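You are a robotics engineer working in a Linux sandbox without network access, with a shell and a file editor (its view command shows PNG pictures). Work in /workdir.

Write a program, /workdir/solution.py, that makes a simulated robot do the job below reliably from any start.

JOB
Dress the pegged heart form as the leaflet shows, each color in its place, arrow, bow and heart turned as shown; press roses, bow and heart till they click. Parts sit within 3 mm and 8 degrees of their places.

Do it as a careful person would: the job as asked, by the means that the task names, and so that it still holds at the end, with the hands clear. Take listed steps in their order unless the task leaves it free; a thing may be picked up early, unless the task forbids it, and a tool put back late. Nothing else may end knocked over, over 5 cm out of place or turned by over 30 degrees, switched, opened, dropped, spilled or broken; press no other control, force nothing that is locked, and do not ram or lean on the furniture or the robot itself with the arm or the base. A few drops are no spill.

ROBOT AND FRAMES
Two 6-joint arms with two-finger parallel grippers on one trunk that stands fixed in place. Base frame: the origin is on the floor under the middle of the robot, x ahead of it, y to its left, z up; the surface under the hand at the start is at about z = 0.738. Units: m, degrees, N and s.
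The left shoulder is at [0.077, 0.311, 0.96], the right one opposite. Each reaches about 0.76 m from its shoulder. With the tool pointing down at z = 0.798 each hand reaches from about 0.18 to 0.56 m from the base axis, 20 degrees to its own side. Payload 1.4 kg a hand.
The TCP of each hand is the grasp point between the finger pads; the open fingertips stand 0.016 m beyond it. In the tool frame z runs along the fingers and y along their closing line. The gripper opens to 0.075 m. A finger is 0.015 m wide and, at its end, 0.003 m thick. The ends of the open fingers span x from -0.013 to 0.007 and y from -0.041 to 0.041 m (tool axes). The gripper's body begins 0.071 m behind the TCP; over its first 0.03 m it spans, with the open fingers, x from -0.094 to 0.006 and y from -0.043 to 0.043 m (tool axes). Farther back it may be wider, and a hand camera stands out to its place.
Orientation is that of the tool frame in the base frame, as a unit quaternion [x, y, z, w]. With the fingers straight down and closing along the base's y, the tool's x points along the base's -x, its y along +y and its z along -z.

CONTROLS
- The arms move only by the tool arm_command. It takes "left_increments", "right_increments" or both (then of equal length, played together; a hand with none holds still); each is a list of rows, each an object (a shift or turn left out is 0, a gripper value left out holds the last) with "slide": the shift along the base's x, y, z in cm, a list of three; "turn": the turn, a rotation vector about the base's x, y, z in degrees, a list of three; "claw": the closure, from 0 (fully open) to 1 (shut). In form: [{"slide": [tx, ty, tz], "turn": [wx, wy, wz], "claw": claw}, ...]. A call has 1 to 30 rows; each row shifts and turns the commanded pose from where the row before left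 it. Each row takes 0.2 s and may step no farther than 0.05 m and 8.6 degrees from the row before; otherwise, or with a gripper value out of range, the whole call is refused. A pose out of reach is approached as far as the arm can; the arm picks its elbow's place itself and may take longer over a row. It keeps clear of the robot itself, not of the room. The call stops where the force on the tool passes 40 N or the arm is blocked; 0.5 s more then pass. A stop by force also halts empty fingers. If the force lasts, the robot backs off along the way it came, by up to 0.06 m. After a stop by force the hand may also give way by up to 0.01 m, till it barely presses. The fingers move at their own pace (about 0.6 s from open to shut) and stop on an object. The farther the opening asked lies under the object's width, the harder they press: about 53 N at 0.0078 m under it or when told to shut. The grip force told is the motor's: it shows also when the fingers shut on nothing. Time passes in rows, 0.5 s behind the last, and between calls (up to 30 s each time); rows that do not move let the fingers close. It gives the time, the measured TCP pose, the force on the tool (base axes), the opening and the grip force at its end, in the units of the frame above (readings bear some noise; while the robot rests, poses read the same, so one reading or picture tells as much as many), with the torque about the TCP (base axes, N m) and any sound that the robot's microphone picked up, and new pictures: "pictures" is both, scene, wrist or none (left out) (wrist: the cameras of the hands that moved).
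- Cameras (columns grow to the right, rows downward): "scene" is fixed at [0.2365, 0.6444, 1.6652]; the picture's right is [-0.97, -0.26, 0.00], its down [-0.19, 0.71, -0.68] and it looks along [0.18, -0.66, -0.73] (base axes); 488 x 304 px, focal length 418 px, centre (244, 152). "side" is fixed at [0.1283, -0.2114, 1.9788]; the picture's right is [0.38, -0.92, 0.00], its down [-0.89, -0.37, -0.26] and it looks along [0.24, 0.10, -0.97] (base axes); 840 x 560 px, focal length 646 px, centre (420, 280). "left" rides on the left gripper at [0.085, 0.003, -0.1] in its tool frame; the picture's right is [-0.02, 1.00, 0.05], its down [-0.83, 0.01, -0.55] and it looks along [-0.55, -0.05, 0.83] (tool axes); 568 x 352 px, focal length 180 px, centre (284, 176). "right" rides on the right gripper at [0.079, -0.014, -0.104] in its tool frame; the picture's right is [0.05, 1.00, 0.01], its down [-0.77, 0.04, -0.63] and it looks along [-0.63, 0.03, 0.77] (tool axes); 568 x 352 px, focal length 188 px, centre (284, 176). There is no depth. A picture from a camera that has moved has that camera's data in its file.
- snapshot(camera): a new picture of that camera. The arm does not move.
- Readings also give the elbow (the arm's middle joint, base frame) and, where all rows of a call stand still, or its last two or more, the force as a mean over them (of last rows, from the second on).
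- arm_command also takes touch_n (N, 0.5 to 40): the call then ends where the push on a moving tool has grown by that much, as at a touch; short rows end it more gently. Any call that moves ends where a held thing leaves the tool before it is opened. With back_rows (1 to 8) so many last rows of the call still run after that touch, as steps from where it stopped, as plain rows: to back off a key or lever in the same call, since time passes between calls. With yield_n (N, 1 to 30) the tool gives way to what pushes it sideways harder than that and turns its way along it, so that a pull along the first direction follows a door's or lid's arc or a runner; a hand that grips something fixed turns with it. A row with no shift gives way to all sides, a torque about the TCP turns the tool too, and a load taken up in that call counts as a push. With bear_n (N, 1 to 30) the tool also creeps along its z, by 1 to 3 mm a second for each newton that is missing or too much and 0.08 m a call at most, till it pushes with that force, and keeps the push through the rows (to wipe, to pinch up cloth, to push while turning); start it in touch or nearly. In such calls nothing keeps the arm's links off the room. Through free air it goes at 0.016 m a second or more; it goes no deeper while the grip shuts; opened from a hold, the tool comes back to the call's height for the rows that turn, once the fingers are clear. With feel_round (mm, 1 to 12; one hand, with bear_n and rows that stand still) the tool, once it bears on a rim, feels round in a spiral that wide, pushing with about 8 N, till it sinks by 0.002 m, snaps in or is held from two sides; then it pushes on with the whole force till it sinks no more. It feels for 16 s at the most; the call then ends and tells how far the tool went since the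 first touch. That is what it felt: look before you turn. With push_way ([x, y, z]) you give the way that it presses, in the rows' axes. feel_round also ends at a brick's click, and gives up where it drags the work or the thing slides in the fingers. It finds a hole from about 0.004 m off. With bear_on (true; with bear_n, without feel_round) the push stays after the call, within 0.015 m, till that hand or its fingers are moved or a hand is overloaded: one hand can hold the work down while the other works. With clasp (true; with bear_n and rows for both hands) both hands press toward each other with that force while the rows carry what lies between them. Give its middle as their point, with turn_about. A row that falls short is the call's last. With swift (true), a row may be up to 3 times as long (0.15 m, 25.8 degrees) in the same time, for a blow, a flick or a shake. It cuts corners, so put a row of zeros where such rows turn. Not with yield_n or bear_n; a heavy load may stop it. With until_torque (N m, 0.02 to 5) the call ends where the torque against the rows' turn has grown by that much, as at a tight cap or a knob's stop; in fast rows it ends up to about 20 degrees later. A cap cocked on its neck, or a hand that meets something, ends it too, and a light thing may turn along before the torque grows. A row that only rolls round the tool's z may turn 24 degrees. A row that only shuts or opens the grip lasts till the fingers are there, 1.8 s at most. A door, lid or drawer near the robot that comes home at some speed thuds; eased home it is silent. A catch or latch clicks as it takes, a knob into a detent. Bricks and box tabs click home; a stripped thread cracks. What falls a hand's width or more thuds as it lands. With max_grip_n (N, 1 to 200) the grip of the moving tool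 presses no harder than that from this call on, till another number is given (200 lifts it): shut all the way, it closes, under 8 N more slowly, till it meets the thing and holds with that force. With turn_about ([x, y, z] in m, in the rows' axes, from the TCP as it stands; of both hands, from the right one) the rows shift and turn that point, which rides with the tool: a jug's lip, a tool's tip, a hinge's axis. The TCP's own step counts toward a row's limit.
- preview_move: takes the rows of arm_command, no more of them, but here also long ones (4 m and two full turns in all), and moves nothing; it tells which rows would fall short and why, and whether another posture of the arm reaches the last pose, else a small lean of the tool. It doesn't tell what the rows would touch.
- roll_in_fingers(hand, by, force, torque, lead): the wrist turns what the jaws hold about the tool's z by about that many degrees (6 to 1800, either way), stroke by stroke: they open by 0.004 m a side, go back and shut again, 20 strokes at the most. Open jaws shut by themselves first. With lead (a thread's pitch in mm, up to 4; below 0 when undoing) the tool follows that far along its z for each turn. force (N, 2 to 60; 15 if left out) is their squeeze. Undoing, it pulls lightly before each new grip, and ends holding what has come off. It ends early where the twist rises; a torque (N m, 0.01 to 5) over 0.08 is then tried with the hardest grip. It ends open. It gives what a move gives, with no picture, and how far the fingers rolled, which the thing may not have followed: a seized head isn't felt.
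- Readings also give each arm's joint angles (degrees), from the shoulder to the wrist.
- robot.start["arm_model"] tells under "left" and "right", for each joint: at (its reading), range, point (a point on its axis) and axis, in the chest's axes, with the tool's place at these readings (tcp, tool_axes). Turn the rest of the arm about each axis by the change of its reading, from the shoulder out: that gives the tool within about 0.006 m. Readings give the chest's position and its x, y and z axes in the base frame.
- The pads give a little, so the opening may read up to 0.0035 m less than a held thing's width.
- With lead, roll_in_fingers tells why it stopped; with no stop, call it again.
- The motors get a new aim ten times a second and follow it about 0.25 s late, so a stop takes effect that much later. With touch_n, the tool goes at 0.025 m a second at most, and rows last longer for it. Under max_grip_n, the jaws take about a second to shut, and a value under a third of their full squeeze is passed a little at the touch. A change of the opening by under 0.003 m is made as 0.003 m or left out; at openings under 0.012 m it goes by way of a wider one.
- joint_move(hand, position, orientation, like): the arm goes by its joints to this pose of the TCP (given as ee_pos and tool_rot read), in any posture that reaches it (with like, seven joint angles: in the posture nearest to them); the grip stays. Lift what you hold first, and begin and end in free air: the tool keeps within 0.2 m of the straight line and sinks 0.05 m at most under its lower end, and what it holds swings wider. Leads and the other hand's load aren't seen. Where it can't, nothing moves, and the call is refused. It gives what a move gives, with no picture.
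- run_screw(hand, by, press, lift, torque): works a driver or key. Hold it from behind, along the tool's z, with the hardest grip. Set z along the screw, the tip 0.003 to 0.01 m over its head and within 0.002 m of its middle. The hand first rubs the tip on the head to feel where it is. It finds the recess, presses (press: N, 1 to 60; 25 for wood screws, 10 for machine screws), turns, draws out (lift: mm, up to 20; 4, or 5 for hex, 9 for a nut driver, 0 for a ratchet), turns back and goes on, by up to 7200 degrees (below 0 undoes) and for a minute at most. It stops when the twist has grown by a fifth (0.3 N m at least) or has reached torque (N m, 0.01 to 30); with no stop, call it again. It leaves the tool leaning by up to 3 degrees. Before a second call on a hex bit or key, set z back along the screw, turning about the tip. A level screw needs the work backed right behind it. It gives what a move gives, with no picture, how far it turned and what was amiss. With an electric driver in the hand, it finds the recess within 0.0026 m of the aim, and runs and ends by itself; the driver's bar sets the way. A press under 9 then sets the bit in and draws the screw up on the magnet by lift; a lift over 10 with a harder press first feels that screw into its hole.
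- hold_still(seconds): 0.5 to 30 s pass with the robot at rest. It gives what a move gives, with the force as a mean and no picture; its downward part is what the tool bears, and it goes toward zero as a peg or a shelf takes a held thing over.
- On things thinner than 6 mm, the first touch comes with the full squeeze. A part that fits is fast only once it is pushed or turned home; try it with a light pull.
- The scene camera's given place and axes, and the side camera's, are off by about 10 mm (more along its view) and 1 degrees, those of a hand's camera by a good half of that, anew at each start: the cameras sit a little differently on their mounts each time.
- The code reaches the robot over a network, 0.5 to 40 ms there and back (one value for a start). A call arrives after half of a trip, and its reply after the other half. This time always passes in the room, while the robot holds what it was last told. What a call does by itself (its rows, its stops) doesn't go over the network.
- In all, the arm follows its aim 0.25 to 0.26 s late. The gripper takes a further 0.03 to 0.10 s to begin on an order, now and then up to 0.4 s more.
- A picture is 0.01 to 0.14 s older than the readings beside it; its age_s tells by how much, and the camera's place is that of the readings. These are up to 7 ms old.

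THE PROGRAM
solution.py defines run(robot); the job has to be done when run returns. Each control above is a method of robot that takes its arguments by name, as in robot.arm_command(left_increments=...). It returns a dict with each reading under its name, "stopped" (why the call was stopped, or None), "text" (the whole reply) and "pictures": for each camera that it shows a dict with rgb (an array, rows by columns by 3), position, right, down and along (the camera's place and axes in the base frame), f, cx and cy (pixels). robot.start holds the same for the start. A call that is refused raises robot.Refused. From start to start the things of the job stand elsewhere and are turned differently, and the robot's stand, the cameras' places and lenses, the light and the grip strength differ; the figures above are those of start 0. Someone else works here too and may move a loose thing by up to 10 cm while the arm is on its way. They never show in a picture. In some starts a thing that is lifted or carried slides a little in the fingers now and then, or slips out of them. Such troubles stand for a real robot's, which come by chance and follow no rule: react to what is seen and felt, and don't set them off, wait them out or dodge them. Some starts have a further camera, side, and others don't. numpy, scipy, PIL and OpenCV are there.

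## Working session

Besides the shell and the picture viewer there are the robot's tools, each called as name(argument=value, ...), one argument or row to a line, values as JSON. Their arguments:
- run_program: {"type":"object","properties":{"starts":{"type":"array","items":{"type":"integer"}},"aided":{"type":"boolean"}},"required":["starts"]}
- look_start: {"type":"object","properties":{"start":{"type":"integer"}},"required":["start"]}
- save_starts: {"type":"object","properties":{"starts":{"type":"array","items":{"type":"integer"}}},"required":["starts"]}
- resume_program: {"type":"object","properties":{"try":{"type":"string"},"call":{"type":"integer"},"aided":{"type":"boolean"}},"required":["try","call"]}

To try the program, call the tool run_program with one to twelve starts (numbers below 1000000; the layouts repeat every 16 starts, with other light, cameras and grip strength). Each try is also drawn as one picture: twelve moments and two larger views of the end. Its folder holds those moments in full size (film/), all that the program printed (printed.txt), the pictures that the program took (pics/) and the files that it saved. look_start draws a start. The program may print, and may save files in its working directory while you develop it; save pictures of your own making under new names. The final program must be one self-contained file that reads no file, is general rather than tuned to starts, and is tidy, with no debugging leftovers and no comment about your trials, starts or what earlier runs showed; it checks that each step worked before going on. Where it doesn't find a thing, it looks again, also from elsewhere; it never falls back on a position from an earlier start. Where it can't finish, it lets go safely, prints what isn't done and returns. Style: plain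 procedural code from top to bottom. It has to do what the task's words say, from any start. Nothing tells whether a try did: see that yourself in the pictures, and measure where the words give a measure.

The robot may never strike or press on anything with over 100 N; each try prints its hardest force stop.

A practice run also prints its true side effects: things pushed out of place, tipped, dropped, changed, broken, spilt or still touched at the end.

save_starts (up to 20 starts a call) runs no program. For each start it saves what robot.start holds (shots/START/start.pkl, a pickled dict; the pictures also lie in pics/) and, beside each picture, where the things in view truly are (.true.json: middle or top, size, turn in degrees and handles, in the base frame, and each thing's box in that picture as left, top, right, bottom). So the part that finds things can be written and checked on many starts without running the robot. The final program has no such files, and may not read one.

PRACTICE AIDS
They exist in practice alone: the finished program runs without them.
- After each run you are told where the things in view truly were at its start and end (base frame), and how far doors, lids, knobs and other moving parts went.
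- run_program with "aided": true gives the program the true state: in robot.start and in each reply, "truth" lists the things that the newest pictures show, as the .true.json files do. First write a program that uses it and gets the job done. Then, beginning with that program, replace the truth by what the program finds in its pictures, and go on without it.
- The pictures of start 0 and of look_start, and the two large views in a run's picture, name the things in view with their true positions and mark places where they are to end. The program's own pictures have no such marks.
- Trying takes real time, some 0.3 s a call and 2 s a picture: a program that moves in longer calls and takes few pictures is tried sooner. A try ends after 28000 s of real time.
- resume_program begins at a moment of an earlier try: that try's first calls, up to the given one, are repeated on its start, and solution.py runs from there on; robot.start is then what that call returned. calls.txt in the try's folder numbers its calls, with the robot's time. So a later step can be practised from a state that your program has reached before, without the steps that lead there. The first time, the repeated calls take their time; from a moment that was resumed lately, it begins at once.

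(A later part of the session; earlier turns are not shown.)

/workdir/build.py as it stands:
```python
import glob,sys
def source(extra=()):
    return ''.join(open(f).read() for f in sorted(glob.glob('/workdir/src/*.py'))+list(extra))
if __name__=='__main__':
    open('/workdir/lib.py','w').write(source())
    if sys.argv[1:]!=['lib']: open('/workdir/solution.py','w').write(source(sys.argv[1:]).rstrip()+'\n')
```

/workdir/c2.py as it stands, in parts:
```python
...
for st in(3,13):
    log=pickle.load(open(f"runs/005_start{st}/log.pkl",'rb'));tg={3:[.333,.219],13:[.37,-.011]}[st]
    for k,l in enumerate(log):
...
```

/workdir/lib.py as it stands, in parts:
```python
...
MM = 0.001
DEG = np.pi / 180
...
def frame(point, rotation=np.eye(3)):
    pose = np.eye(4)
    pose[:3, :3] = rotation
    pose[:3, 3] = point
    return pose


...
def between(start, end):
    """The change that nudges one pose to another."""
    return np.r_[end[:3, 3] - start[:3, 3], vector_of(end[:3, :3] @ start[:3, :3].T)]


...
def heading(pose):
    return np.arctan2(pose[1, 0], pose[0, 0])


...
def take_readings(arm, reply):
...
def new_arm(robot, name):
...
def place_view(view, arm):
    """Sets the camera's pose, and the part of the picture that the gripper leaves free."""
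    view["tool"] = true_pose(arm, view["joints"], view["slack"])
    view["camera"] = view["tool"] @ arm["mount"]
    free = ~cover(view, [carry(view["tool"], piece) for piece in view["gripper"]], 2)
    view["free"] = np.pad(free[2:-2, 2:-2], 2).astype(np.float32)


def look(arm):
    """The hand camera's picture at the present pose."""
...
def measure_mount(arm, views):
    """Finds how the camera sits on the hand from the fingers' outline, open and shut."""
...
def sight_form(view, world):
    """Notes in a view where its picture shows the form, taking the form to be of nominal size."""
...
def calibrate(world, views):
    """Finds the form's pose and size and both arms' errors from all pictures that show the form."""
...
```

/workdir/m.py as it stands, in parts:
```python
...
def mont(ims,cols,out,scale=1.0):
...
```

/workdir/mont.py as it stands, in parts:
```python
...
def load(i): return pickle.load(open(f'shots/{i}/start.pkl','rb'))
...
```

```bash
cd /workdir && cat dev.py e1.py m.py tr.py mont.py plot.py
```

```text
# ---- development only
import pickle as _pk, time as _time
np.set_printoptions(precision=2,suppress=True,linewidth=200)
class Rec:
    def __init__(s,robot):
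        s.r=robot;s.start=robot.start;s.Refused=robot.Refused;s.f=open('calls.pkl','wb');s.last=robot.start;s.n=0;s.t=robot.start.get('t',0);s.put('start',{},robot.start)
    def put(s,name,k,r):
        r=dict(r);r['pictures']={a:dict(b,rgb=cv2.imencode('.png',b['rgb'],[cv2.IMWRITE_PNG_COMPRESSION,1])[1]) for a,b in r.get('pictures',{}).items()}
        _pk.dump((name,k,r),s.f);s.f.flush()
    def __getattr__(s,name):
        def f(**k):
            try: r=getattr(s.r,name)(**k)
            except s.Refused as e:
                s.put(name,k,{'refused':str(e)});note('REFUSED',name,str(e)[:200]);raise
            s.n+=1;s.put(name,k,r);s.last=r;s.t=r.get('t',s.t)
            x=[l for l in r['text'].split('\n') if not l.startswith(('t:','left_','right_','chest','left joints','right joints'))]
            if name!='preview_move' and (x or r['stopped']): note('  reply:',r['stopped'],x)
            return r
        return f
_log=open('log.txt','w');_R=[None]
def note(*a):
    print(f'[{_R[0].n} {_R[0].t:.0f}]' if _R[0] else '',*[round(float(x),4) if isinstance(x,(float,np.floating)) else x for x in a],file=_log,flush=True)
def wrap_robot(robot):
    _R[0]=Rec(robot);return _R[0]
def things(name): return [t for t in _R[0].last.get('truth',[]) if t['name'].endswith(name)]
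def tool_at(p,yaw,tilt): return frame(p,spin(2,yaw*DEG)@spin(1,-tilt*DEG)@DOWN)
def run(robot):
    robot=wrap_robot(robot);A={h:new_arm(robot,h) for h in('left','right')}
    def go(a,q,**k):
        s0,s1=[stance_of(a,chain(a,x)[0]) for x in(a['joints'],q)];n=int(np.abs(q-a['joints']).max()/(5*DEG))+1
        follow(a,[joints_of(s0+(s1-s0)*(i+1)/n) for i in range(n)],**k)
    L,R=A['left'],A['right']
    go(L,readings_for(L,tool_at([.25,.5,.97],45,0)))
    go(R,readings_for(R,tool_at([.42,-.3,.92],0,0)))
    rg=np.random.default_rng(0);out=[]
    while len(out)<500:
        p=rg.uniform([.05,-.65,.77],[.35,.2,.93]);az=np.arctan2(p[1]+.3,p[0]-.06)/DEG
        T=tool_at(p,az+rg.uniform(-120,120),rg.uniform(-25,30));q=readings_for(R,T)
        if joint_room(q)<2*DEG or norm(p[:2]-[.06,-.3])<.11: continue
        s0,s1=[stance_of(R,chain(R,x)[0]) for x in(R['aim'],q)];Q=[joints_of(s0+(s1-s0)*i/6) for i in range(7)];P=[chain(R,x)[0] for x in Q]
        r=robot.preview_move(right_increments=[dict(slide=list(between(a,b)[:3]*100),turn=list(between(a,b)[3:]/DEG)) for a,b in zip(P,P[1:])])
        out.append((q,r['text']))
    _pk.dump(out,open('probe.pkl','wb'))
    go(R,readings_for(R,tool_at([.38,-.1,.88],0,0)),picture=True)
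    go(L,readings_for(L,tool_at([.33,.1,.99],-90,50)),picture=True,rest=2)
    go(R,readings_for(R,tool_at([.38,-.15,.88],-70,0)),picture=True)
    command(L,[],rest=1,picture=True)
import sys,numpy as np,cv2
from PIL import Image
def mont(ims,cols,out,scale=1.0):
    ims=[np.array(Image.open(i).convert('RGB')) if isinstance(i,str) else i for i in ims]
    ims=[np.dstack([i]*3) if i.ndim==2 else i for i in ims]
    if scale!=1: ims=[cv2.resize(i,None,fx=scale,fy=scale,interpolation=cv2.INTER_CUBIC if scale>1 else cv2.INTER_AREA) for i in ims]
    h=max(i.shape[0] for i in ims);w=max(i.shape[1] for i in ims)
    rows=(len(ims)+cols-1)//cols
    o=np.zeros((rows*h,cols*w,3),np.uint8)
    for k,i in enumerate(ims): o[k//cols*h:k//cols*h+i.shape[0],k%cols*w:k%cols*w+i.shape[1]]=i
    Image.fromarray(o).save(out)
if __name__=='__main__':
    mont(sys.argv[3:],int(sys.argv[1]),'/workdir/v/m.png',float(sys.argv[2]))
import json,glob,sys
def truth(i):
    out=[]
    for f in glob.glob(f'shots/{i}/pics/*.true.json'):
        for t in json.load(open(f))['things']:
            t.pop('box',None)
            if t not in out: out.append(t)
    return out
if __name__=='__main__':
  for i in map(int,sys.argv[1:]):
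    T=truth(i)
    r=[t for t in T if 'rose' in t['name']]
    print('==',i,len(r),'roses',r[0]['size'],'x',min(t['centre'][0] for t in r),max(t['centre'][0] for t in r),'y',min(t['centre'][1] for t in r),max(t['centre'][1] for t in r),'tilts',[t['tilt'] for t in r if t['tilt']])
    print('   ',' | '.join(f"{t['name'].split()[-1]} {t['centre']} {t['yaw']} {t['tilt'] or ''}" for t in T if 'rose' not in t['name']))
import pickle,numpy as np,cv2,sys
from PIL import Image
def load(i): return pickle.load(open(f'shots/{i}/start.pkl','rb'))
if __name__=='__main__':
    for g in range(4):
        ims=[]
        for i in range(g*4,g*4+4):
            s=load(i); print(i,{k:(v['rgb'].shape,v['f']) for k,v in s['pictures'].items()})
            ims.append(cv2.resize(s['pictures']['side']['rgb'],(840,560)))
        Image.fromarray(np.vstack([np.hstack(ims[:2]),np.hstack(ims[2:])])).save(f'v/side{g}.png')
import numpy as np,cv2
def plot(series,title='',w=300,h=220):
    im=np.full((h,w,3),255,np.uint8)
    X=np.concatenate([np.asarray(s[0],float) for s in series]);Y=np.concatenate([np.asarray(s[1],float) for s in series])
    x0,x1,y0,y1=X.min(),X.max(),Y.min(),Y.max()
    f=lambda x,y:(int(15+(x-x0)/(x1-x0+1e-12)*(w-30)),int(h-15-(y-y0)/(y1-y0+1e-12)*(h-40)))
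    cv2.line(im,f(x0,0),f(x1,0),(200,200,200));cv2.line(im,f(0,y0),f(0,y1),(200,200,200))
    for s,c in zip(series,[(200,0,0),(0,0,220),(0,150,0),(0,0,0),(200,0,200),(0,160,160)]):
        P=[f(x,y) for x,y in zip(s[0],s[1])]
        for p in P: cv2.circle(im,p,2,c,-1)
        if len(s)>2: cv2.polylines(im,[np.array(P)],False,c)
    cv2.putText(im,f'{title} x[{x0:.2f},{x1:.2f}] y[{y0:.2f},{y1:.2f}]',(2,12),0,.38,(0,0,0))
    return im
```

View /workdir/start0/pics/000_side.png

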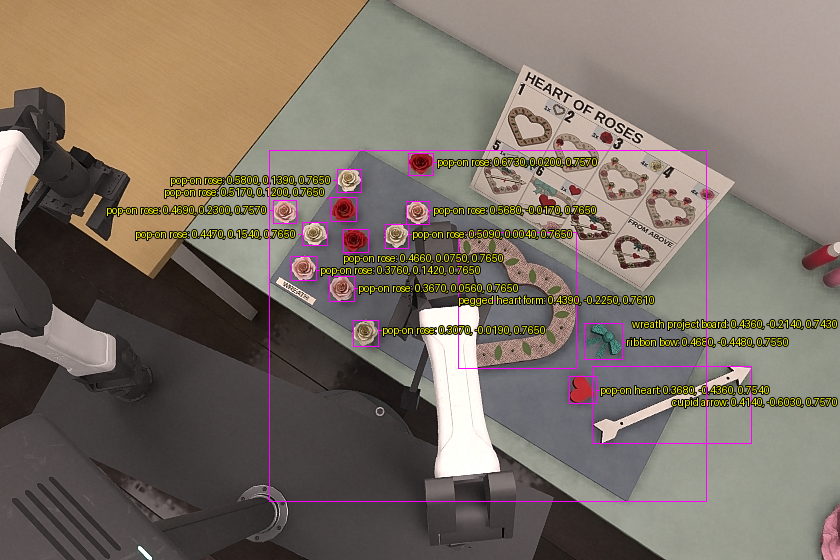

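View /workdir/start0/pics/000_scene.png

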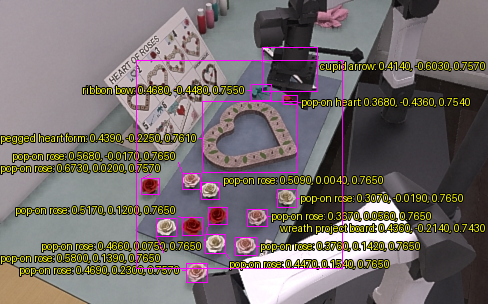

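```bash
cd /workdir && sed -n 30,48p src/30_vision.py; cat c3.py c4.py; python3 tr.py 0 1 2 3 4 5 6 7 8 9 10 11 12 13 14 15; cat a1.py; ls runs
```

```text
def cover(view, pieces, margin=0):
    """Mask of what convex pieces, given by their corners, hide in the picture."""
    mask = np.zeros(view["rgb"].shape[:2], np.uint8)
    for piece in pieces:
        if ((piece - view["camera"][:3, 3]) @ view["camera"][:3, 2]).max() > 0.02:
            corners = np.clip(project(view, piece), -2000, 2000)
            cv2.fillConvexPoly(mask, cv2.convexHull(np.int32(np.round(corners * 8))), 1, shift=3)
    return cv2.dilate(mask, np.ones((2 * margin + 1,) * 2, np.uint8)) > 0


def gripper_pieces(arm):
    """The gripper as convex pieces in the tool frame."""
    half = arm["width"] / MM / 2
    tip = np.array([[8, 0, 14], [8, 2, 14], [-8, 0, 15], [-45, 0, -31], [8, 7, -15], [8, 0, -23]])
    root = np.array([[8, 7, -15], [8, 0, -15], [8, 25, -55], [8, 25, -72], [8, 0, -72], [-45, 0, -31],
                     [-68, 0, -65], [-68, 25, -72]])
    pieces = [(piece + [0, half, 0]) * [1, side, 1] for piece in (tip, root) for side in (1, -1)]
    pieces.append(np.array(list(itertools.product((7, -20), (-22 - half, 38 - half), (-65, -78)))))
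    pieces.append(np.array(list(itertools.product((-6, -80), (-52, 52), (-71, -113)))
# shape fits
from lib import *
import pickle,sys
from m import mont
np.set_printoptions(precision=2,suppress=True,linewidth=200)
def mk(c,T,mask): return dict(rgb=c['rgb'],f=c['f'],centre=np.array([c['cx'],c['cy']])-.5,camera=T,free=np.pad(1-mask[3:-3,3:-3],3).astype(np.float32),balance=np.ones(3,np.float32),maps={})
def fit(shape,Z,obs,dof,its=(4,3,2,2,1.5,1.5),zs=3.):
    # obs: list of [pose,scale,views]
    Z=np.array(Z,float);Z0=Z.copy();n=len(Z)
    for reach in its:
        H=np.eye(n)/zs**2;b=(Z-Z0)/zs**2;A=[]
        S0=shape(Z);S1=[shape(Z+e*.01) for e in np.eye(n)]
        for o in obs:
            k=o[1]*MM;R=[];JZ=[];JX=[]
            big=[(nm,np.hstack([c*k]+[(s[i][1]-c)/.01*k for s in S1])) for i,(nm,c) in enumerate(S0)]
            for v in o[2]:
                import lib; oc=lib.carry; lib.carry=lambda T,P:oc(T,np.asarray(P)[...,:3]); sil=silhouette(v,big,o[0]); lib.carry=oc
                for nm,P,N in sil:
                    if not len(P):continue
                    uv=project(v,carry(o[0],P[:,:3]));e,g=find_edges(v,nm,uv,N,reach);ok=(g>.06)&(sample(v['free'],uv[:,None]+N[:,None]*np.array([-2,2])[:,None]).min(1)>.9)
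                    P,N,e=P[ok],N[ok],e[ok];f=lambda T,Q:((project(v,carry(T,Q))-e)*N).sum(1);r=f(o[0],P[:,:3]);R.append(r)
                    JZ.append(np.array([(f(o[0],P[:,:3]+.01*P[:,3+3*j:6+3*j])-r)/.01 for j in range(n)]).T);JX.append(np.array([(f(nudged(o[0],d*1e-5),P[:,:3])-r)/1e-5 for d in np.eye(6)]).T*dof)
            if not R:continue
            r=np.concatenate(R);w=1/np.sqrt((reach/4)**2+r*r);JZ=np.vstack(JZ)*w[:,None];JX=np.vstack(JX)*w[:,None];A+=list(abs(r));r=r*w
            K=np.linalg.solve(JX.T@JX+np.eye(6),JX.T);H+=JZ.T@JZ-JZ.T@JX@K@JZ;b+=JZ.T@(r-JX@(K@r));o[3:]=[K@r,K@JZ]
        d=-np.linalg.solve(H,b);Z+=d
        for o in obs:
            if len(o)>3:o[0]=nudged(o[0],-(o[3]+o[4]@d)*dof)
    print(Z,'med',np.median(A),len(A));return Z
def show(shape,Z,obs,n,half):
    L=[]
    for o in obs:
        for v in o[2]:
            pcs=[(a,c*o[1]*MM) for a,c in shape(Z)];s=silhouette(v,pcs,o[0])
            if not s:continue
            uv=np.vstack([project(v,carry(o[0],p)) for _,p,_ in s]);c=uv.mean(0);h=np.abs(uv-c).max()*1.2+3
            if sample(v['free'],uv[:,None]).mean()<.9:continue
            im=cv2.warpAffine(v['rgb'],np.array([[h/110,0,c[0]-h],[0,h/110,c[1]-h]]),(220,220),flags=cv2.INTER_CUBIC|cv2.WARP_INVERSE_MAP)
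            for u in (uv-c+h)*110/h: im[int(u[1]+.5),int(u[0]+.5)]=(255,255,0)
            L.append((h,im))
    L.sort(key=lambda l:-l[0]);return [l[1] for l in L[:2*n:2]]
if __name__=='__main__':
  ims=[]
  _,FV=pickle.load(open('fviews.pkl','rb'));FV=[mk(v['c'],v['T'],v['mask']) for v in FV if v['tag']=='form'][::2]
  def peg(Z): return [('dark green',layers(circle(Z[2*i+2*(i>7)*(14-2*i)+2]*0+Z[0],Z[2:].reshape(8,2)[min(i,14-i)]*[1 if i<8 else -1,1]),0,Z[1])) for i in range(14)]
  Z=fit(peg,np.r_[2.5,10,RIGHT_PEGS.ravel()],[[np.eye(4),1,FV]],np.zeros(6),(2,1.5,1.5));del FV
  W=pickle.load(open('wviews.pkl','rb'))
  def obs(name,off,dy=0,ok=lambda t:t['tilt']<1,md=.25):
    O={}
    for v in W:
        for t in v['truth']:
            if t['name'].endswith(name) and ok(t) and norm(t['centre']-v['T'][:3,3])<md:
                T=frame(t['centre'],spin(2,t['yaw']*DEG)@spin(0,t['tilt']*DEG))@frame([off[0]*MM*v['s'],off[1]*MM*v['s'],-t['size'][2]/2],spin(2,dy*DEG))
                if t['tilt']<1: T[2,3]=v['F'][2,3]-.02*v['s']-(.0087 if T[2,3]<v['F'][2,3]-.025 else 0)
                v.setdefault('v',mk(v['c'],v['T'],v['mask']));O.setdefault((v['st'],v['h'],round(t['yaw'])),[T,v['s'],[]])[2].append(v['v'])
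    return list(O.values())
  D=np.array([.01,.01,0,0,0,.2])
  def heart(Z): return [('red',layers(np.vstack([circle(Z[0],(s*Z[1],7)),[[0,Z[2]]]]),0,Z[3])) for s in(1,-1)]
  O=obs('on heart',(-2,1),-24.3);Z=fit(heart,[12.7,12,-28,15],O,D);ims+=show(heart,Z,O,6,0)
  def bow(Z):
    L=Z[:10].reshape(5,2);T=Z[10:20].reshape(5,2);o=[('teal',np.vstack([layers(circle(Z[20]),0,Z[21]),layers(circle(Z[22]),22)]))]
    for s in(1,-1): o+=[('teal',layers(L*[s,1],Z[23],Z[24])),('teal',layers(T[[0,1,2,4]]*[s,1],Z[25],Z[26])),('teal',layers(T[[0,2,3,4]]*[s,1],Z[25],Z[26]))]
    return o
  O=obs('bow',(-4,12.5));Z=fit(bow,[8,4,28,8,34,-4,29,-17,8,-4, 7,-6,25,-38,17,-36,13,-43,1,-7, 10,17,6,3,18,0,2.5],O,D,zs=.5);ims+=show(bow,Z,O,8,0)
  def arrow(Z):
    xs=np.linspace(-Z[4],Z[6],9)
    return [('pale',layers([[a,Z[0]],[b+.01,Z[0]],[a,-Z[0]],[b+.01,-Z[0]]],Z[9])) for a,b in zip(xs,xs[1:])]+[('pale',layers(np.array([[-Z[1],0],[-Z[2],Z[5]],[-Z[3],Z[5]],[-Z[4],Z[0]],[-Z[4],0]])*[1,s],Z[9])) for s in(1,-1)]+[('pale',layers([[Z[6],Z[7]],[Z[6],-Z[7]],[Z[8],0]],Z[9]))]
  def arrow2(Z): return arrow(Z)+[('dark',layers(circle(Z[10],(s*Z[11],0)),Z[9]+.001)) for s in(1,-1)]
  O=obs('arrow',(1,0),md=.4);Z=fit(arrow2,[8,156,168,139,127,20,132,21,167,12,3,115.5],O,D,(6,4,3,2,2,1.5));ims+=show(arrow2,Z,O,2,0)
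  def rose(Z): return [('dark green',layers(circle(Z[0]),0,Z[1])),('pale',np.vstack([layers(circle(Z[2]),Z[1]),layers(circle(Z[3]),Z[4]),layers(circle(Z[5]),Z[6]),layers(circle(Z[7]),38)]))]
  O=obs('rose',(0,0),ok=lambda t:t['tilt'] in(0,180),md=.2);Z=fit(rose,[11.5,13,10,21,28,16,34,7],O,D*[1,1,0,0,0,0]);ims+=show(rose,Z,O,8,0)
  mont(ims,8,'v/m.png')
from c3 import *
src=open('c3.py').read();import textwrap;exec(textwrap.dedent(src[src.index("  W=pickle.load(open('wviews"):src.index("  def heart")]))
A=np.arange(-120,181,30)*DEG
from scipy.interpolate import CubicSpline
def lobe(Z):
    a=np.arange(-120,181,15)*DEG;r=CubicSpline(A,Z[:11])(a);return np.c_[12.5+r*np.cos(a),7+r*np.sin(a)]
def heart(Z): return [('red',layers(np.vstack([lobe(Z),[[Z[11],-18],[0,-18]]])*[s,1],Z[13],Z[14])) for s in(1,-1)]+[('red',layers([[Z[11],-18],[-Z[11],-18],[0,Z[12]],[0,0]],Z[13],Z[14]))]
O=obs('on heart',(-2,1),-24.3,md=.3);Z=fit(heart,[12.7]*11+[6,-26,0,15],O,D,zs=.5);print(lobe(Z).round(1).tolist())
_,FV=pickle.load(open('fviews.pkl','rb'));H=[]
for v in FV[::2]:
    v=mk(v['c'],v['T'],v['mask']);_,P,N=FORM_EDGES[1];P=(P-[0,0,20])*MM;w=unit(v['camera'][:3,3]-P);uv,n=picture_normals(v,P,np.cross(UP,N))
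    e,g=find_edges(v,'warm',uv,n,4);dz=((project(v,P+UP*MM)-uv)*n).sum(1);ok=((w*N).sum(1)>.4)&(g>.05)&(sample(v['free'],uv[:,None])[:,0]>.9)&(abs(dz)>.5);H+=list((((e-uv)*n).sum(1)/dz)[ok])
print('form bottom',np.percentile(H,[25,50,75])-20)
== 0 11 roses [0.043, 0.043, 0.037] x 0.307 0.673 y -0.019 0.23 tilts []
    form [0.439, -0.225, 0.761] -104.0  | arrow [0.414, -0.603, 0.757] -45.0  | bow [0.468, -0.448, 0.755] -119.0  | heart [0.368, -0.436, 0.754] 29.0  | board [0.436, -0.214, 0.743] -99.0 
== 1 11 roses [0.047, 0.047, 0.04] x 0.344 0.663 y -0.011 0.254 tilts []
    form [0.487, -0.19, 0.764] -89.0  | arrow [0.484, -0.525, 0.759] 24.0  | bow [0.558, -0.409, 0.757] -108.0  | heart [0.362, -0.411, 0.756] -115.0  | board [0.484, -0.179, 0.744] -88.0 
== 2 11 roses [0.045, 0.045, 0.038] x 0.34 0.644 y -0.094 0.107 tilts []
    form [0.451, -0.314, 0.763] -99.0  | arrow [0.409, -0.663, 0.758] -176.0  | bow [0.485, -0.543, 0.756] -117.0  | heart [0.36, -0.495, 0.755] -82.0  | board [0.445, -0.308, 0.743] -97.0 
== 3 11 roses [0.045, 0.045, 0.039] x 0.252 0.591 y 0.097 0.36 tilts [180]
    form [0.357, -0.09, 0.764] -89.0  | arrow [0.283, -0.518, 0.758] -34.0 6 | bow [0.365, -0.347, 0.757] -123.0  | heart [0.217, -0.338, 0.757] 79.0  | board [0.35, -0.109, 0.745] -103.0 
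== 4 11 roses [0.042, 0.042, 0.036] x 0.295 0.606 y 0.008 0.196 tilts []
    form [0.383, -0.168, 0.759] -99.0  | arrow [0.306, -0.48, 0.754] 177.0  | bow [0.478, -0.625, 0.744] -32.0  | heart [0.257, -0.421, 0.752] -30.0  | board [0.365, -0.172, 0.74] -100.0 
== 5 11 roses [0.043, 0.043, 0.037] x 0.326 0.656 y 0.073 0.289 tilts []
    form [0.467, -0.124, 0.762] -91.0  | arrow [0.568, -0.507, 0.758] -151.0  | bow [0.568, -0.347, 0.756] -107.0  | heart [0.472, -0.325, 0.755] 176.0 
== 6 11 roses [0.048, 0.048, 0.041] x 0.252 0.62 y 0.099 0.335 tilts []
    form [0.503, -0.092, 0.757] -75.0  | arrow [0.619, -0.456, 0.752] 53.0  | bow [0.608, -0.3, 0.75] -97.0  | heart [0.406, -0.295, 0.749] -1.0  | board [0.49, -0.103, 0.737] -77.0 
== 7 11 roses [0.045, 0.045, 0.039] x 0.316 0.654 y 0.005 0.208 tilts []
    form [0.48, -0.227, 0.761] -83.0  | arrow [0.471, -0.582, 0.757] -5.0  | bow [0.541, -0.439, 0.757] -110.0  | heart [0.363, -0.632, 0.745] 13.0  | board [0.473, -0.216, 0.742] -90.0 
== 8 11 roses [0.045, 0.045, 0.039] x 0.191 0.586 y 0.12 0.499 tilts []
    form [0.491, 0.018, 0.767] -46.0  | arrow [0.651, -0.314, 0.763] 42.0  | bow [0.661, -0.145, 0.761] -80.0  | heart [0.473, -0.213, 0.76] -28.0  | board [0.483, 0.021, 0.748] -60.0 
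== 9 11 roses [0.044, 0.044, 0.038] x 0.237 0.535 y -0.155 0.118 tilts []
    form [0.347, -0.33, 0.754] -99.0  | arrow [0.304, -0.731, 0.746] -29.0 4 | bow [0.388, -0.537, 0.748] -118.0  | heart [0.306, -0.573, 0.747] -85.0  | board [0.348, -0.312, 0.735] -98.0 
== 10 11 roses [0.043, 0.043, 0.037] x 0.182 0.537 y -0.031 0.262 tilts []
    form [0.374, -0.182, 0.758] -67.0  | arrow [0.349, -0.509, 0.754] -173.0  | bow [0.441, -0.411, 0.752] -105.0  | heart [0.326, -0.404, 0.751] -98.0  | board [0.355, -0.192, 0.739] -85.0 
== 11 11 roses [0.045, 0.045, 0.038] x 0.231 0.582 y 0.003 0.276 tilts [180]
    form [0.472, -0.129, 0.766] -80.0  | arrow [0.588, -0.518, 0.762] 165.0 5 | bow [0.592, -0.347, 0.76] -96.0  | heart [0.466, -0.412, 0.758] 4.0  | board [0.471, -0.146, 0.747] -76.0 
== 12 11 roses [0.043, 0.043, 0.036] x 0.332 0.619 y -0.123 0.154 tilts [180]
    form [0.391, -0.303, 0.755] -97.0  | arrow [0.324, -0.658, 0.75] -9.0  | bow [0.401, -0.525, 0.749] -123.0  | heart [0.462, -0.593, 0.748] -16.0  | board [0.384, -0.297, 0.736] -103.0 
== 13 11 roses [0.043, 0.043, 0.037] x 0.229 0.523 y -0.153 0.121 tilts [180, 180]
    form [0.301, -0.311, 0.759] -119.0  | arrow [0.231, -0.739, 0.746] -11.0  | bow [0.327, -0.554, 0.753] -121.0  | heart [0.139, -0.563, 0.752] 116.0  | board [0.303, -0.326, 0.74] -101.0 
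== 14 11 roses [0.043, 0.043, 0.037] x 0.327 0.645 y 0.013 0.281 tilts []
    form [0.41, -0.126, 0.761] -90.0  | arrow [0.322, -0.494, 0.757] -14.0  | bow [0.431, -0.386, 0.755] -118.0  | heart [0.251, -0.53, 0.754] -127.0  | board [0.396, -0.147, 0.742] -98.0 
== 15 11 roses [0.045, 0.045, 0.038] x 0.282 0.547 y -0.018 0.232 tilts []
    form [0.471, -0.181, 0.772] -75.0  | arrow [0.527, -0.602, 0.767] 135.0 3 | bow [0.558, -0.412, 0.766] -103.0  | heart [0.436, -0.46, 0.765] -171.0  | board [0.464, -0.2, 0.753] -83.0 
import pickle,sys
from kin import *
from plot import plot
from m import mont
log=pickle.load(open(sys.argv[1]+'/log.pkl','rb'))
ims=[]
np.set_printoptions(precision=2,suppress=True,linewidth=170)
for h in('left','right'):
    C=np.degrees([l[1][h] for l in log]);Q=np.degrees([readq(h,l[2]) for l in log]);tag=np.array([l[0] for l in log])
    T=np.array([fk(h,np.radians(q),True)[2].T@np.r_[l[2][h+'_ft_force'],l[2][h+'_torque']] for q,l in zip(Q,log)])
    print((Q-C)[:3])
    r=tag=='ramp';i=np.where(tag=='rand')[0]
    for j in range(6): ims.append(plot([(C[r,j]-C[0,j],Q[r,j]-C[0,j],1)],f'{h}{j}'))
    for j in range(6): ims.append(plot([(C[i,j]-Q[i-1,j],Q[i,j]-C[i,j]),(C[i,j]-Q[i-1,j],Q[i+1,j]-C[i,j])],f'err'))
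    for j in range(6): ims.append(plot([(Q[:,j]-C[:,j],T[:,j])],f'tau'))
mont(ims,6,'v/m.png')
003_start0
004_start0
005_start0
005_start13
005_start3
005_start6
006_start0
```

```bash
cd /workdir && cat leaf.py; ls v | head -50; ls shots/0/pics; cat shots/0/pics/*side.true.json | head -c 1500
```

```text
from mont import *
q={13:[(441,-4),(706,86),(633,249),(405,166)],4:[(365,-18),(627,98),(551,266),(331,143)],2:[(599,78),(809,225),(688,326),(521,199)],11:[(303,53),(518,40),(516,168),(323,182)]}
ims=[]
for i,c in q.items():
    im=load(i)['pictures']['side']['rgb']
    H=cv2.getPerspectiveTransform(np.float32(c),np.float32([(0,0),(900,0),(900,620),(0,620)]))
    ims.append(cv2.warpPerspective(im,H,(900,620),flags=cv2.INTER_CUBIC))
Image.fromarray(np.vstack([np.hstack(ims[:2]),np.hstack(ims[2:])])).save('v/leaf.png')
leaf.png
m.png
side0.png
side1.png
side2.png
side3.png
000_left.json
000_left.png
000_left.true.json
000_right.json
000_right.png
000_right.true.json
000_scene.json
000_scene.png
000_scene.true.json
000_side.json
000_side.png
000_side.true.json
{"time_s": 0.0, "things": [{"name": "pegged heart form", "centre": [0.439, -0.225, 0.761], "size": [0.295, 0.274, 0.029], "yaw": -104.0, "tilt": 0, "foot_top_z": [0.747, 0.775], "box": [458, 232, 576, 368]}, {"name": "cupid arrow", "centre": [0.414, -0.603, 0.757], "size": [0.322, 0.04, 0.02], "yaw": -45.0, "tilt": 0, "foot_top_z": [0.747, 0.767], "box": [592, 366, 751, 443]}, {"name": "pop-on rose", "centre": [0.673, 0.02, 0.757], "size": [0.043, 0.043, 0.037], "yaw": -16.0, "tilt": 0, "foot_top_z": [0.738, 0.775], "box": [408, 153, 433, 175]}, {"name": "pop-on rose", "centre": [0.517, 0.12, 0.765], "size": [0.043, 0.043, 0.037], "yaw": 49.0, "tilt": 0, "foot_top_z": [0.747, 0.783], "box": [331, 197, 356, 221]}, {"name":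 "pop-on rose", "centre": [0.466, 0.075, 0.765], "size": [0.043, 0.043, 0.037], "yaw": -39.0, "tilt": 0, "foot_top_z": [0.747, 0.783], "box": [343, 229, 368, 252]}, {"name": "pop-on rose", "centre": [0.307, -0.019, 0.765], "size": [0.043, 0.043, 0.037], "yaw": 101.0, "tilt": 0, "foot_top_z": [0.747, 0.783], "box": [353, 320, 378, 346]}, {"name": "pop-on rose", "centre": [0.58, 0.139, 0.765], "size": [0.043, 0.043, 0.037], "yaw": 92.0, "tilt": 0, "foot_top_z": [0.747, 0.783], "box": [337, 169, 361, 192]}, {"name": "pop-on rose", "centre": [0.509, 0.004, 0.765], "size": [0.043, 0.043, 0.037], "yaw": 112.0, "tilt": 0, "foot_top_z": [0.747, 0.783], "box": [385, 224, 408, 248]}, {"name": "pop-on rose", "centre": [0.447, 0.154, 0.765], "size": [0.043, 0.043, 0.037]
```

```bash
cd /workdir && cat > leaf2.py <<'E'
from mont import *
from m import mont
c=[(303,53),(518,40),(516,168),(323,182)]
im=load(11)['pictures']['side']['rgb']
W,Hh=450,310
H=cv2.getPerspectiveTransform(np.float32(c),np.float32([(0,0),(W,0),(W,Hh),(0,Hh)]))
ref=cv2.warpPerspective(im,H,(W,Hh),flags=cv2.INTER_CUBIC)
S=cv2.SIFT_create();k0,d0=S.detectAndCompute(cv2.cvtColor(ref,cv2.COLOR_RGB2GRAY),None)
ims=[]
for i in list(range(32))+[35,45,1003,77777]:
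    s=load(i)
    if 'side' not in s['pictures']: print(i,'noside');continue
    im=cv2.resize(s['pictures']['side']['rgb'],None,fx=2,fy=2,interpolation=cv2.INTER_CUBIC)
    k,d=S.detectAndCompute(cv2.cvtColor(im,cv2.COLOR_RGB2GRAY),None)
    m=[a for a,b in cv2.BFMatcher().knnMatch(d0,d,2) if a.distance<.8*b.distance]
    Hm,ok=cv2.findHomography(np.float32([k[a.trainIdx].pt for a in m]),np.float32([k0[a.queryIdx].pt for a in m]),cv2.RANSAC,3)
    if ok.sum()<15: print(i,'few');continue
    o=cv2.warpPerspective(im,Hm,(W,Hh),flags=cv2.INTER_CUBIC);cv2.putText(o,str(i),(380,30),0,.8,(0,0,255),2);ims.append(o)
mont(ims[:16],4,'v/m.png');mont(ims[16:32],4,'v/m2.png')
E
python3 leaf2.py
```

```text
(no output)
```

View /workdir/v/m.png

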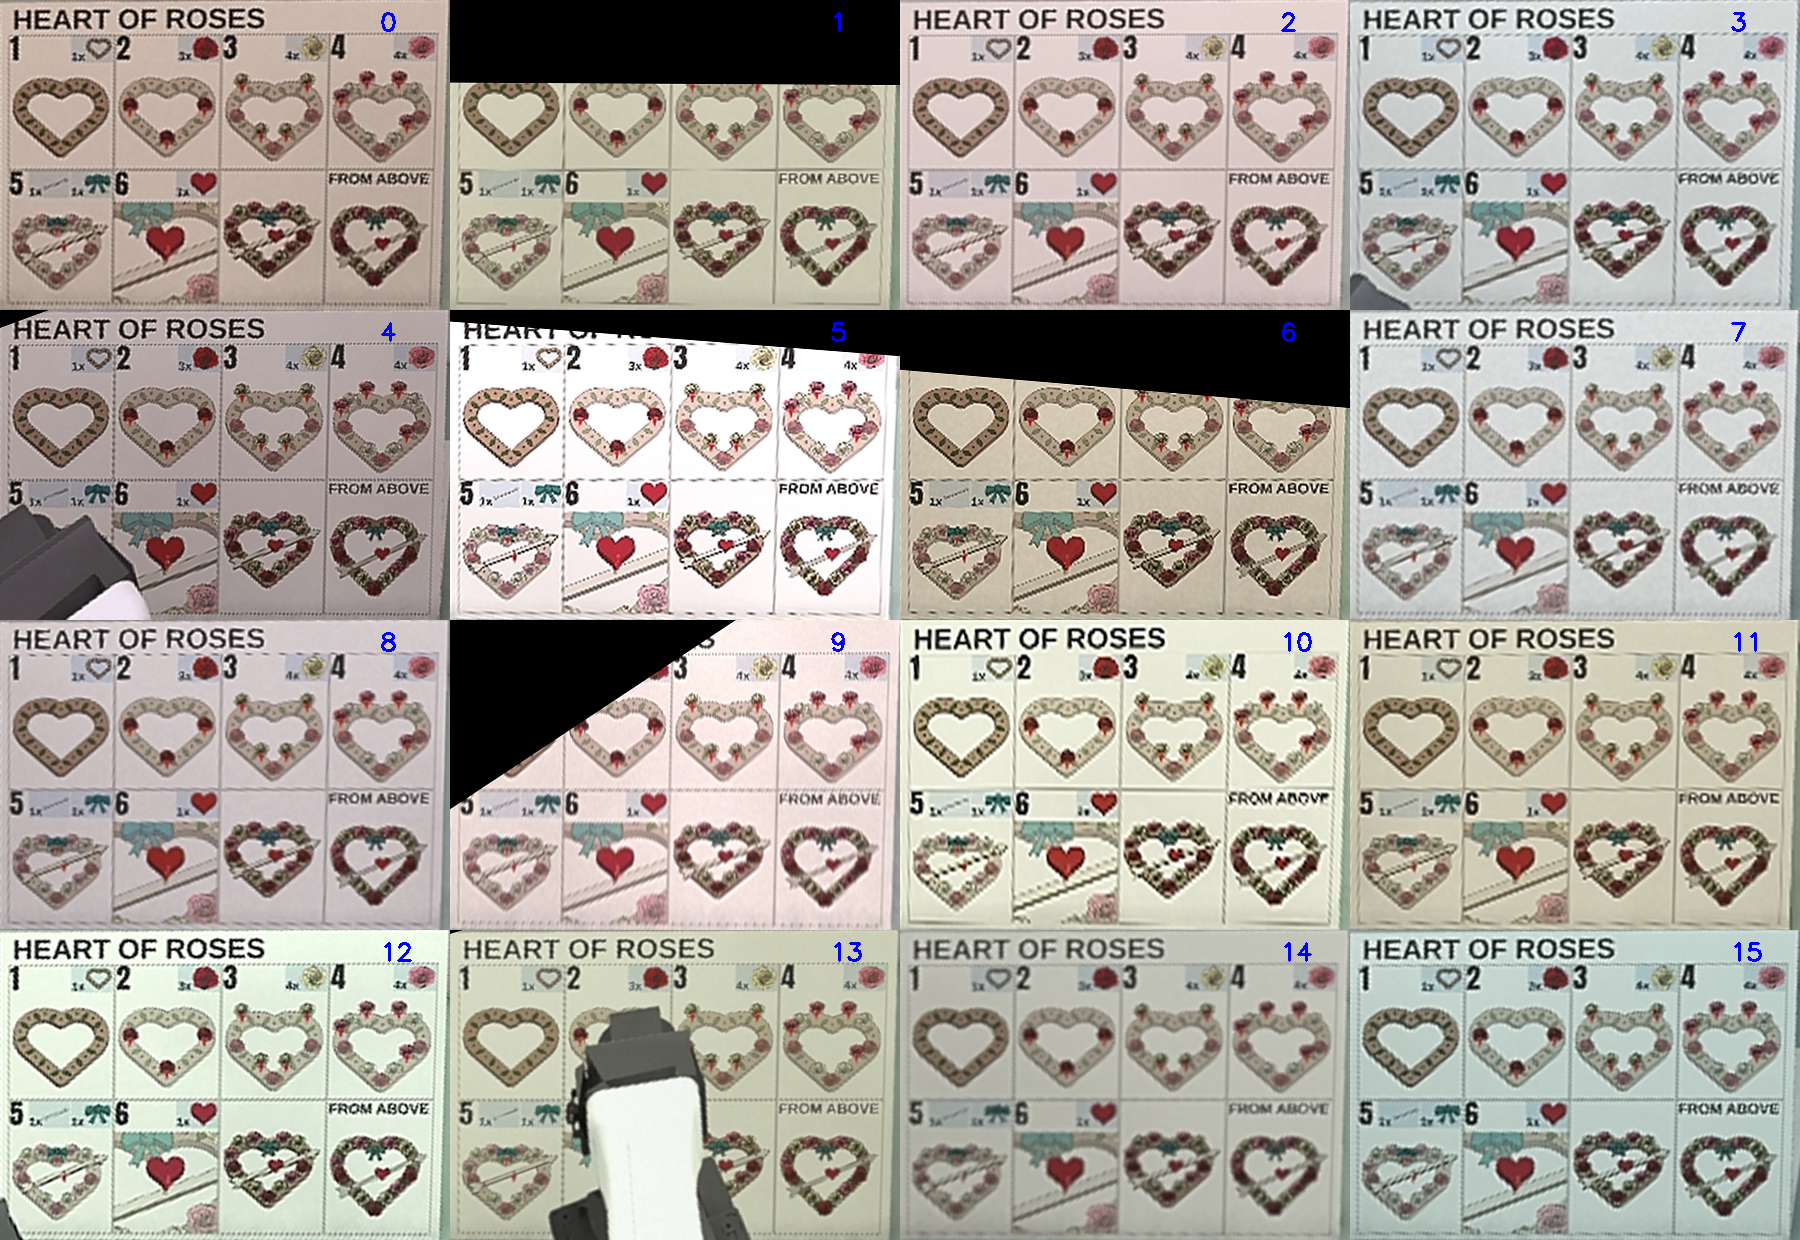

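View /workdir/v/m2.png

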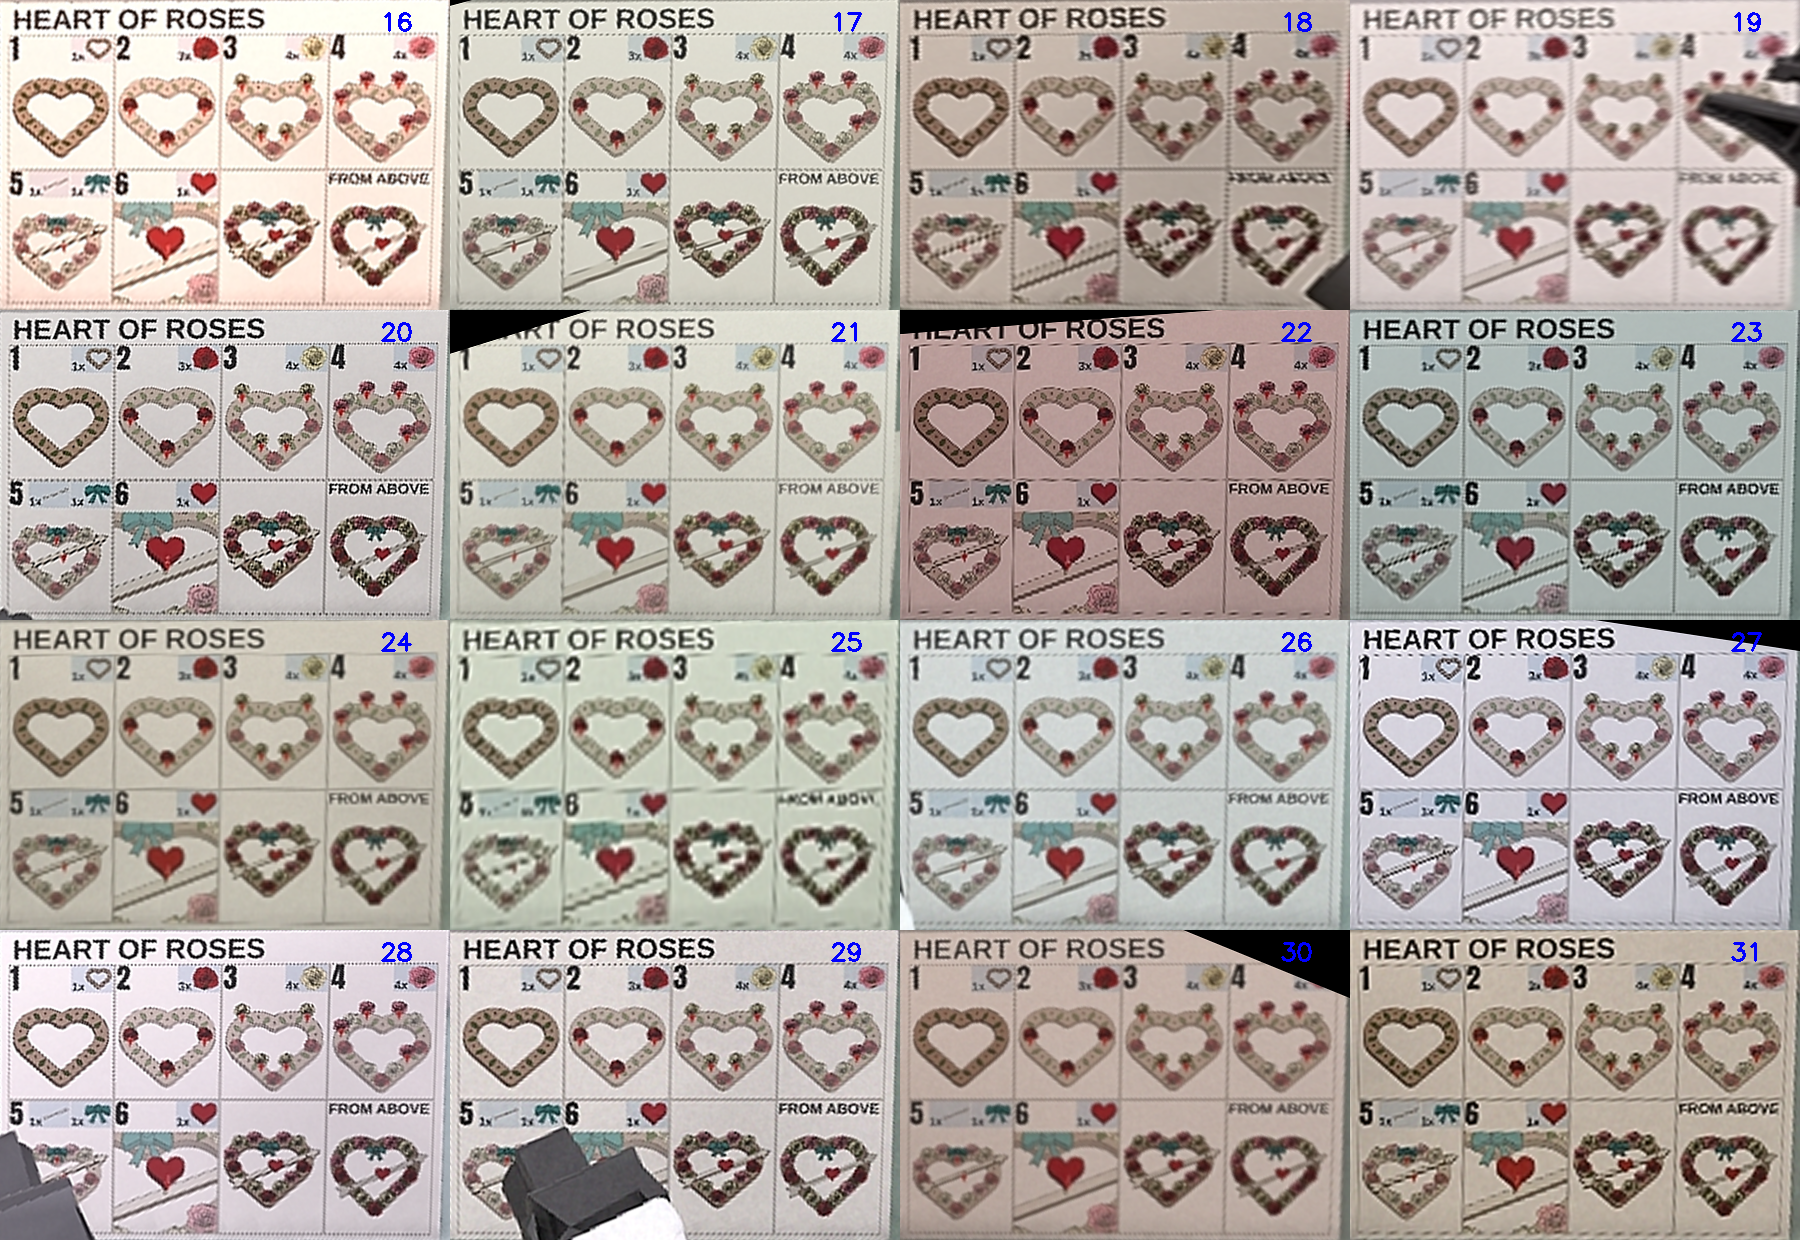

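```bash
cd /workdir && cat p1.py | tail -70; cat > t1.py <<'E'
from lib import *
import pickle,time,sys
np.set_printoptions(precision=2,suppress=True,linewidth=200)
class R: pass
for st in (0,3,6,13):
    log=pickle.load(open(f'runs/005_start{st}/log.pkl','rb'))
    r=R();r.start=pickle.load(open(f'shots/{st}/start.pkl','rb'))
    A={h:new_arm(r,h) for h in('left','right')};V=[]
    for tag,h,q,rep in log:
        take_readings(A[h],rep)
        if A[h]['picture'] is not None and tag in('claw','survey','form'): V.append(look(A[h]));V[-1]['tag']=tag
    t=time.time()
    for h,a in A.items():
        m=a['mount'].copy();measure_mount(a,[v for v in V if v['hand']==h]);print(h,between(m,a['mount'])*np.repeat([1e3,1/DEG],3))
    W=dict(arms=A,form=frame([0,0,.765]))
    for v in V: place_view(v,A[v['hand']])
    print(time.time()-t,''.join(v['tag'][0].upper() if sight_form(v,W) else v['tag'][0] for v in V),time.time()-t)
    print(calibrate(W,V),time.time()-t,W['form'][:3,3]*1e3,heading(W['form'])/DEG,W['scale'])
    for a in A.values():print(a['errors']/np.r_[[DEG]*6,[MM]*3,[DEG]*4])
E
python3 build.py lib; python3 t1.py
```

```text
from lib import *
import pickle,re,collections
from plot import plot
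from m import mont
import glob
O=pickle.load(open('runs/006_start0/probe.pkl','rb'))
C=collections.Counter(re.sub(r'[\d.]+|rows? [\d, to]+','#',t) for q,t in O)
for k,v in C.most_common(8):print(v,k)
arm=dict(base=np.array([.06,-.3,.96]))
bad=np.array(['short' in t and 'would fall' in t for q,t in O]);P=[chain(arm,q)[0] for q,t in O]
cam=np.array([carry(T,[.079,-.014,-.104]) for T in P]);tcp=np.array([T[:3,3] for T in P]);bd=np.array([carry(T,[-.044,0,-.1]) for T in P])
ims=[plot([(X[b,0],X[b,j]) for b in(bad,~bad)],n,568,352) for X,j,n in((cam,1,'cam xy'),(cam,2,'cam xz'),(bd,1,'body xy'))]
mont(ims+sorted(glob.glob('runs/006_start0/pics/*left.png'))[1:],3,'v/m.png')
left [ 6.34  0.15 -7.13  0.07  0.35  0.27]
right [-10.4   -1.07   5.41  -0.21  -0.51  -0.27]
0.10506248474121094 ccccsssssFFFFfFFFfFFFFFFFfFFFFFFFFFCCCCsSSSSFFFFFFFFFfFFffFFFfFFfFfFFF 2.1678624153137207
0.6751159741453983 3.5918710231781006 [ 444.88 -223.64  765.9 ] -103.9022117311953 0.9619248083880924
[ 0.28  0.61  0.53  0.64  1.52 -0.74  5.95 -0.22  1.17 -0.04 -0.22 -0.3  -0.15]
[ 0.69 -0.41 -0.61 -2.41 -1.41  0.22 -6.06  0.16 -1.24 -0.01 -0.12  0.07  0.03]
left [ 3.2  -0.54 -7.95  0.15  0.37 -0.28]
right [ 4.29 -2.14 -6.38 -0.    0.5   0.11]
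0.0797119140625 ccccssSSSFFFfFFFfFFFFFFFFFFffFFFFFFccccsSSSSFFFFfFFFFFFFFFFFFFFFFfFFFF 2.047985553741455
0.6589725395891359 3.514718770980835 [347.61 -90.15 772.52] -88.595086113459 1.010852116597389
[-0.18 -0.07 -0.37  2.98  1.2  -1.61  0.69 -0.97 -0.21 -0.01 -0.15  0.34  0.01]
[ 0.29 -0.54  0.1   1.92 -1.16 -0.06 -0.67  1.01  0.18 -0.01 -0.15  0.24  0.01]
left [-1.99  3.68  1.82 -0.06  0.19 -0.24]
right [ 4.81 -3.53 -1.93 -0.32 -0.15 -0.52]
0.08021783828735352 ccccssSSSFFFFFFFFFFFFFFFFFFFFFFFFFFccccsSSSSFFFFFFFFFFFFFFFFFFFFFFFFFF 2.176347255706787
0.7864261848540184 3.803961992263794 [502.76 -92.15 764.25] -74.93604420340503 1.0648328016508684
[ 0.18 -0.12 -0.79  1.23  0.78 -0.14  2.21 -2.31 -0.76 -0.03 -0.03 -0.03 -0.04]
[ 0.19 -1.1   0.3  -1.2  -0.67  4.98 -2.34  2.3   0.79  0.01 -0.09 -0.04 -0.04]
left [-5.19  0.29  8.11 -0.79  0.06 -0.83]
right [-5.   -0.08  9.13 -0.29  0.1   1.19]
0.08400368690490723 ccccsssssFFFFFFFFFFFFFFFFfFFFfFffFFCCCCSSSSSFFFfFfFFFfFfFFfFFffffFFFFf 1.936579942703247
0.8671364558804304 3.2642734050750732 [ 298.8  -313.61  764.32] -119.54575153949814 0.9562381439402983
[-0.6   0.67  0.05 -1.79  1.79  4.66 -6.5   2.28  1.43 -0.05 -0.19 -0.24  0.01]
[-0.46 -0.21  0.59  1.41 -0.01 -1.1   6.54 -2.26 -1.5  -0.05 -0.19  0.02 -0.05]
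```

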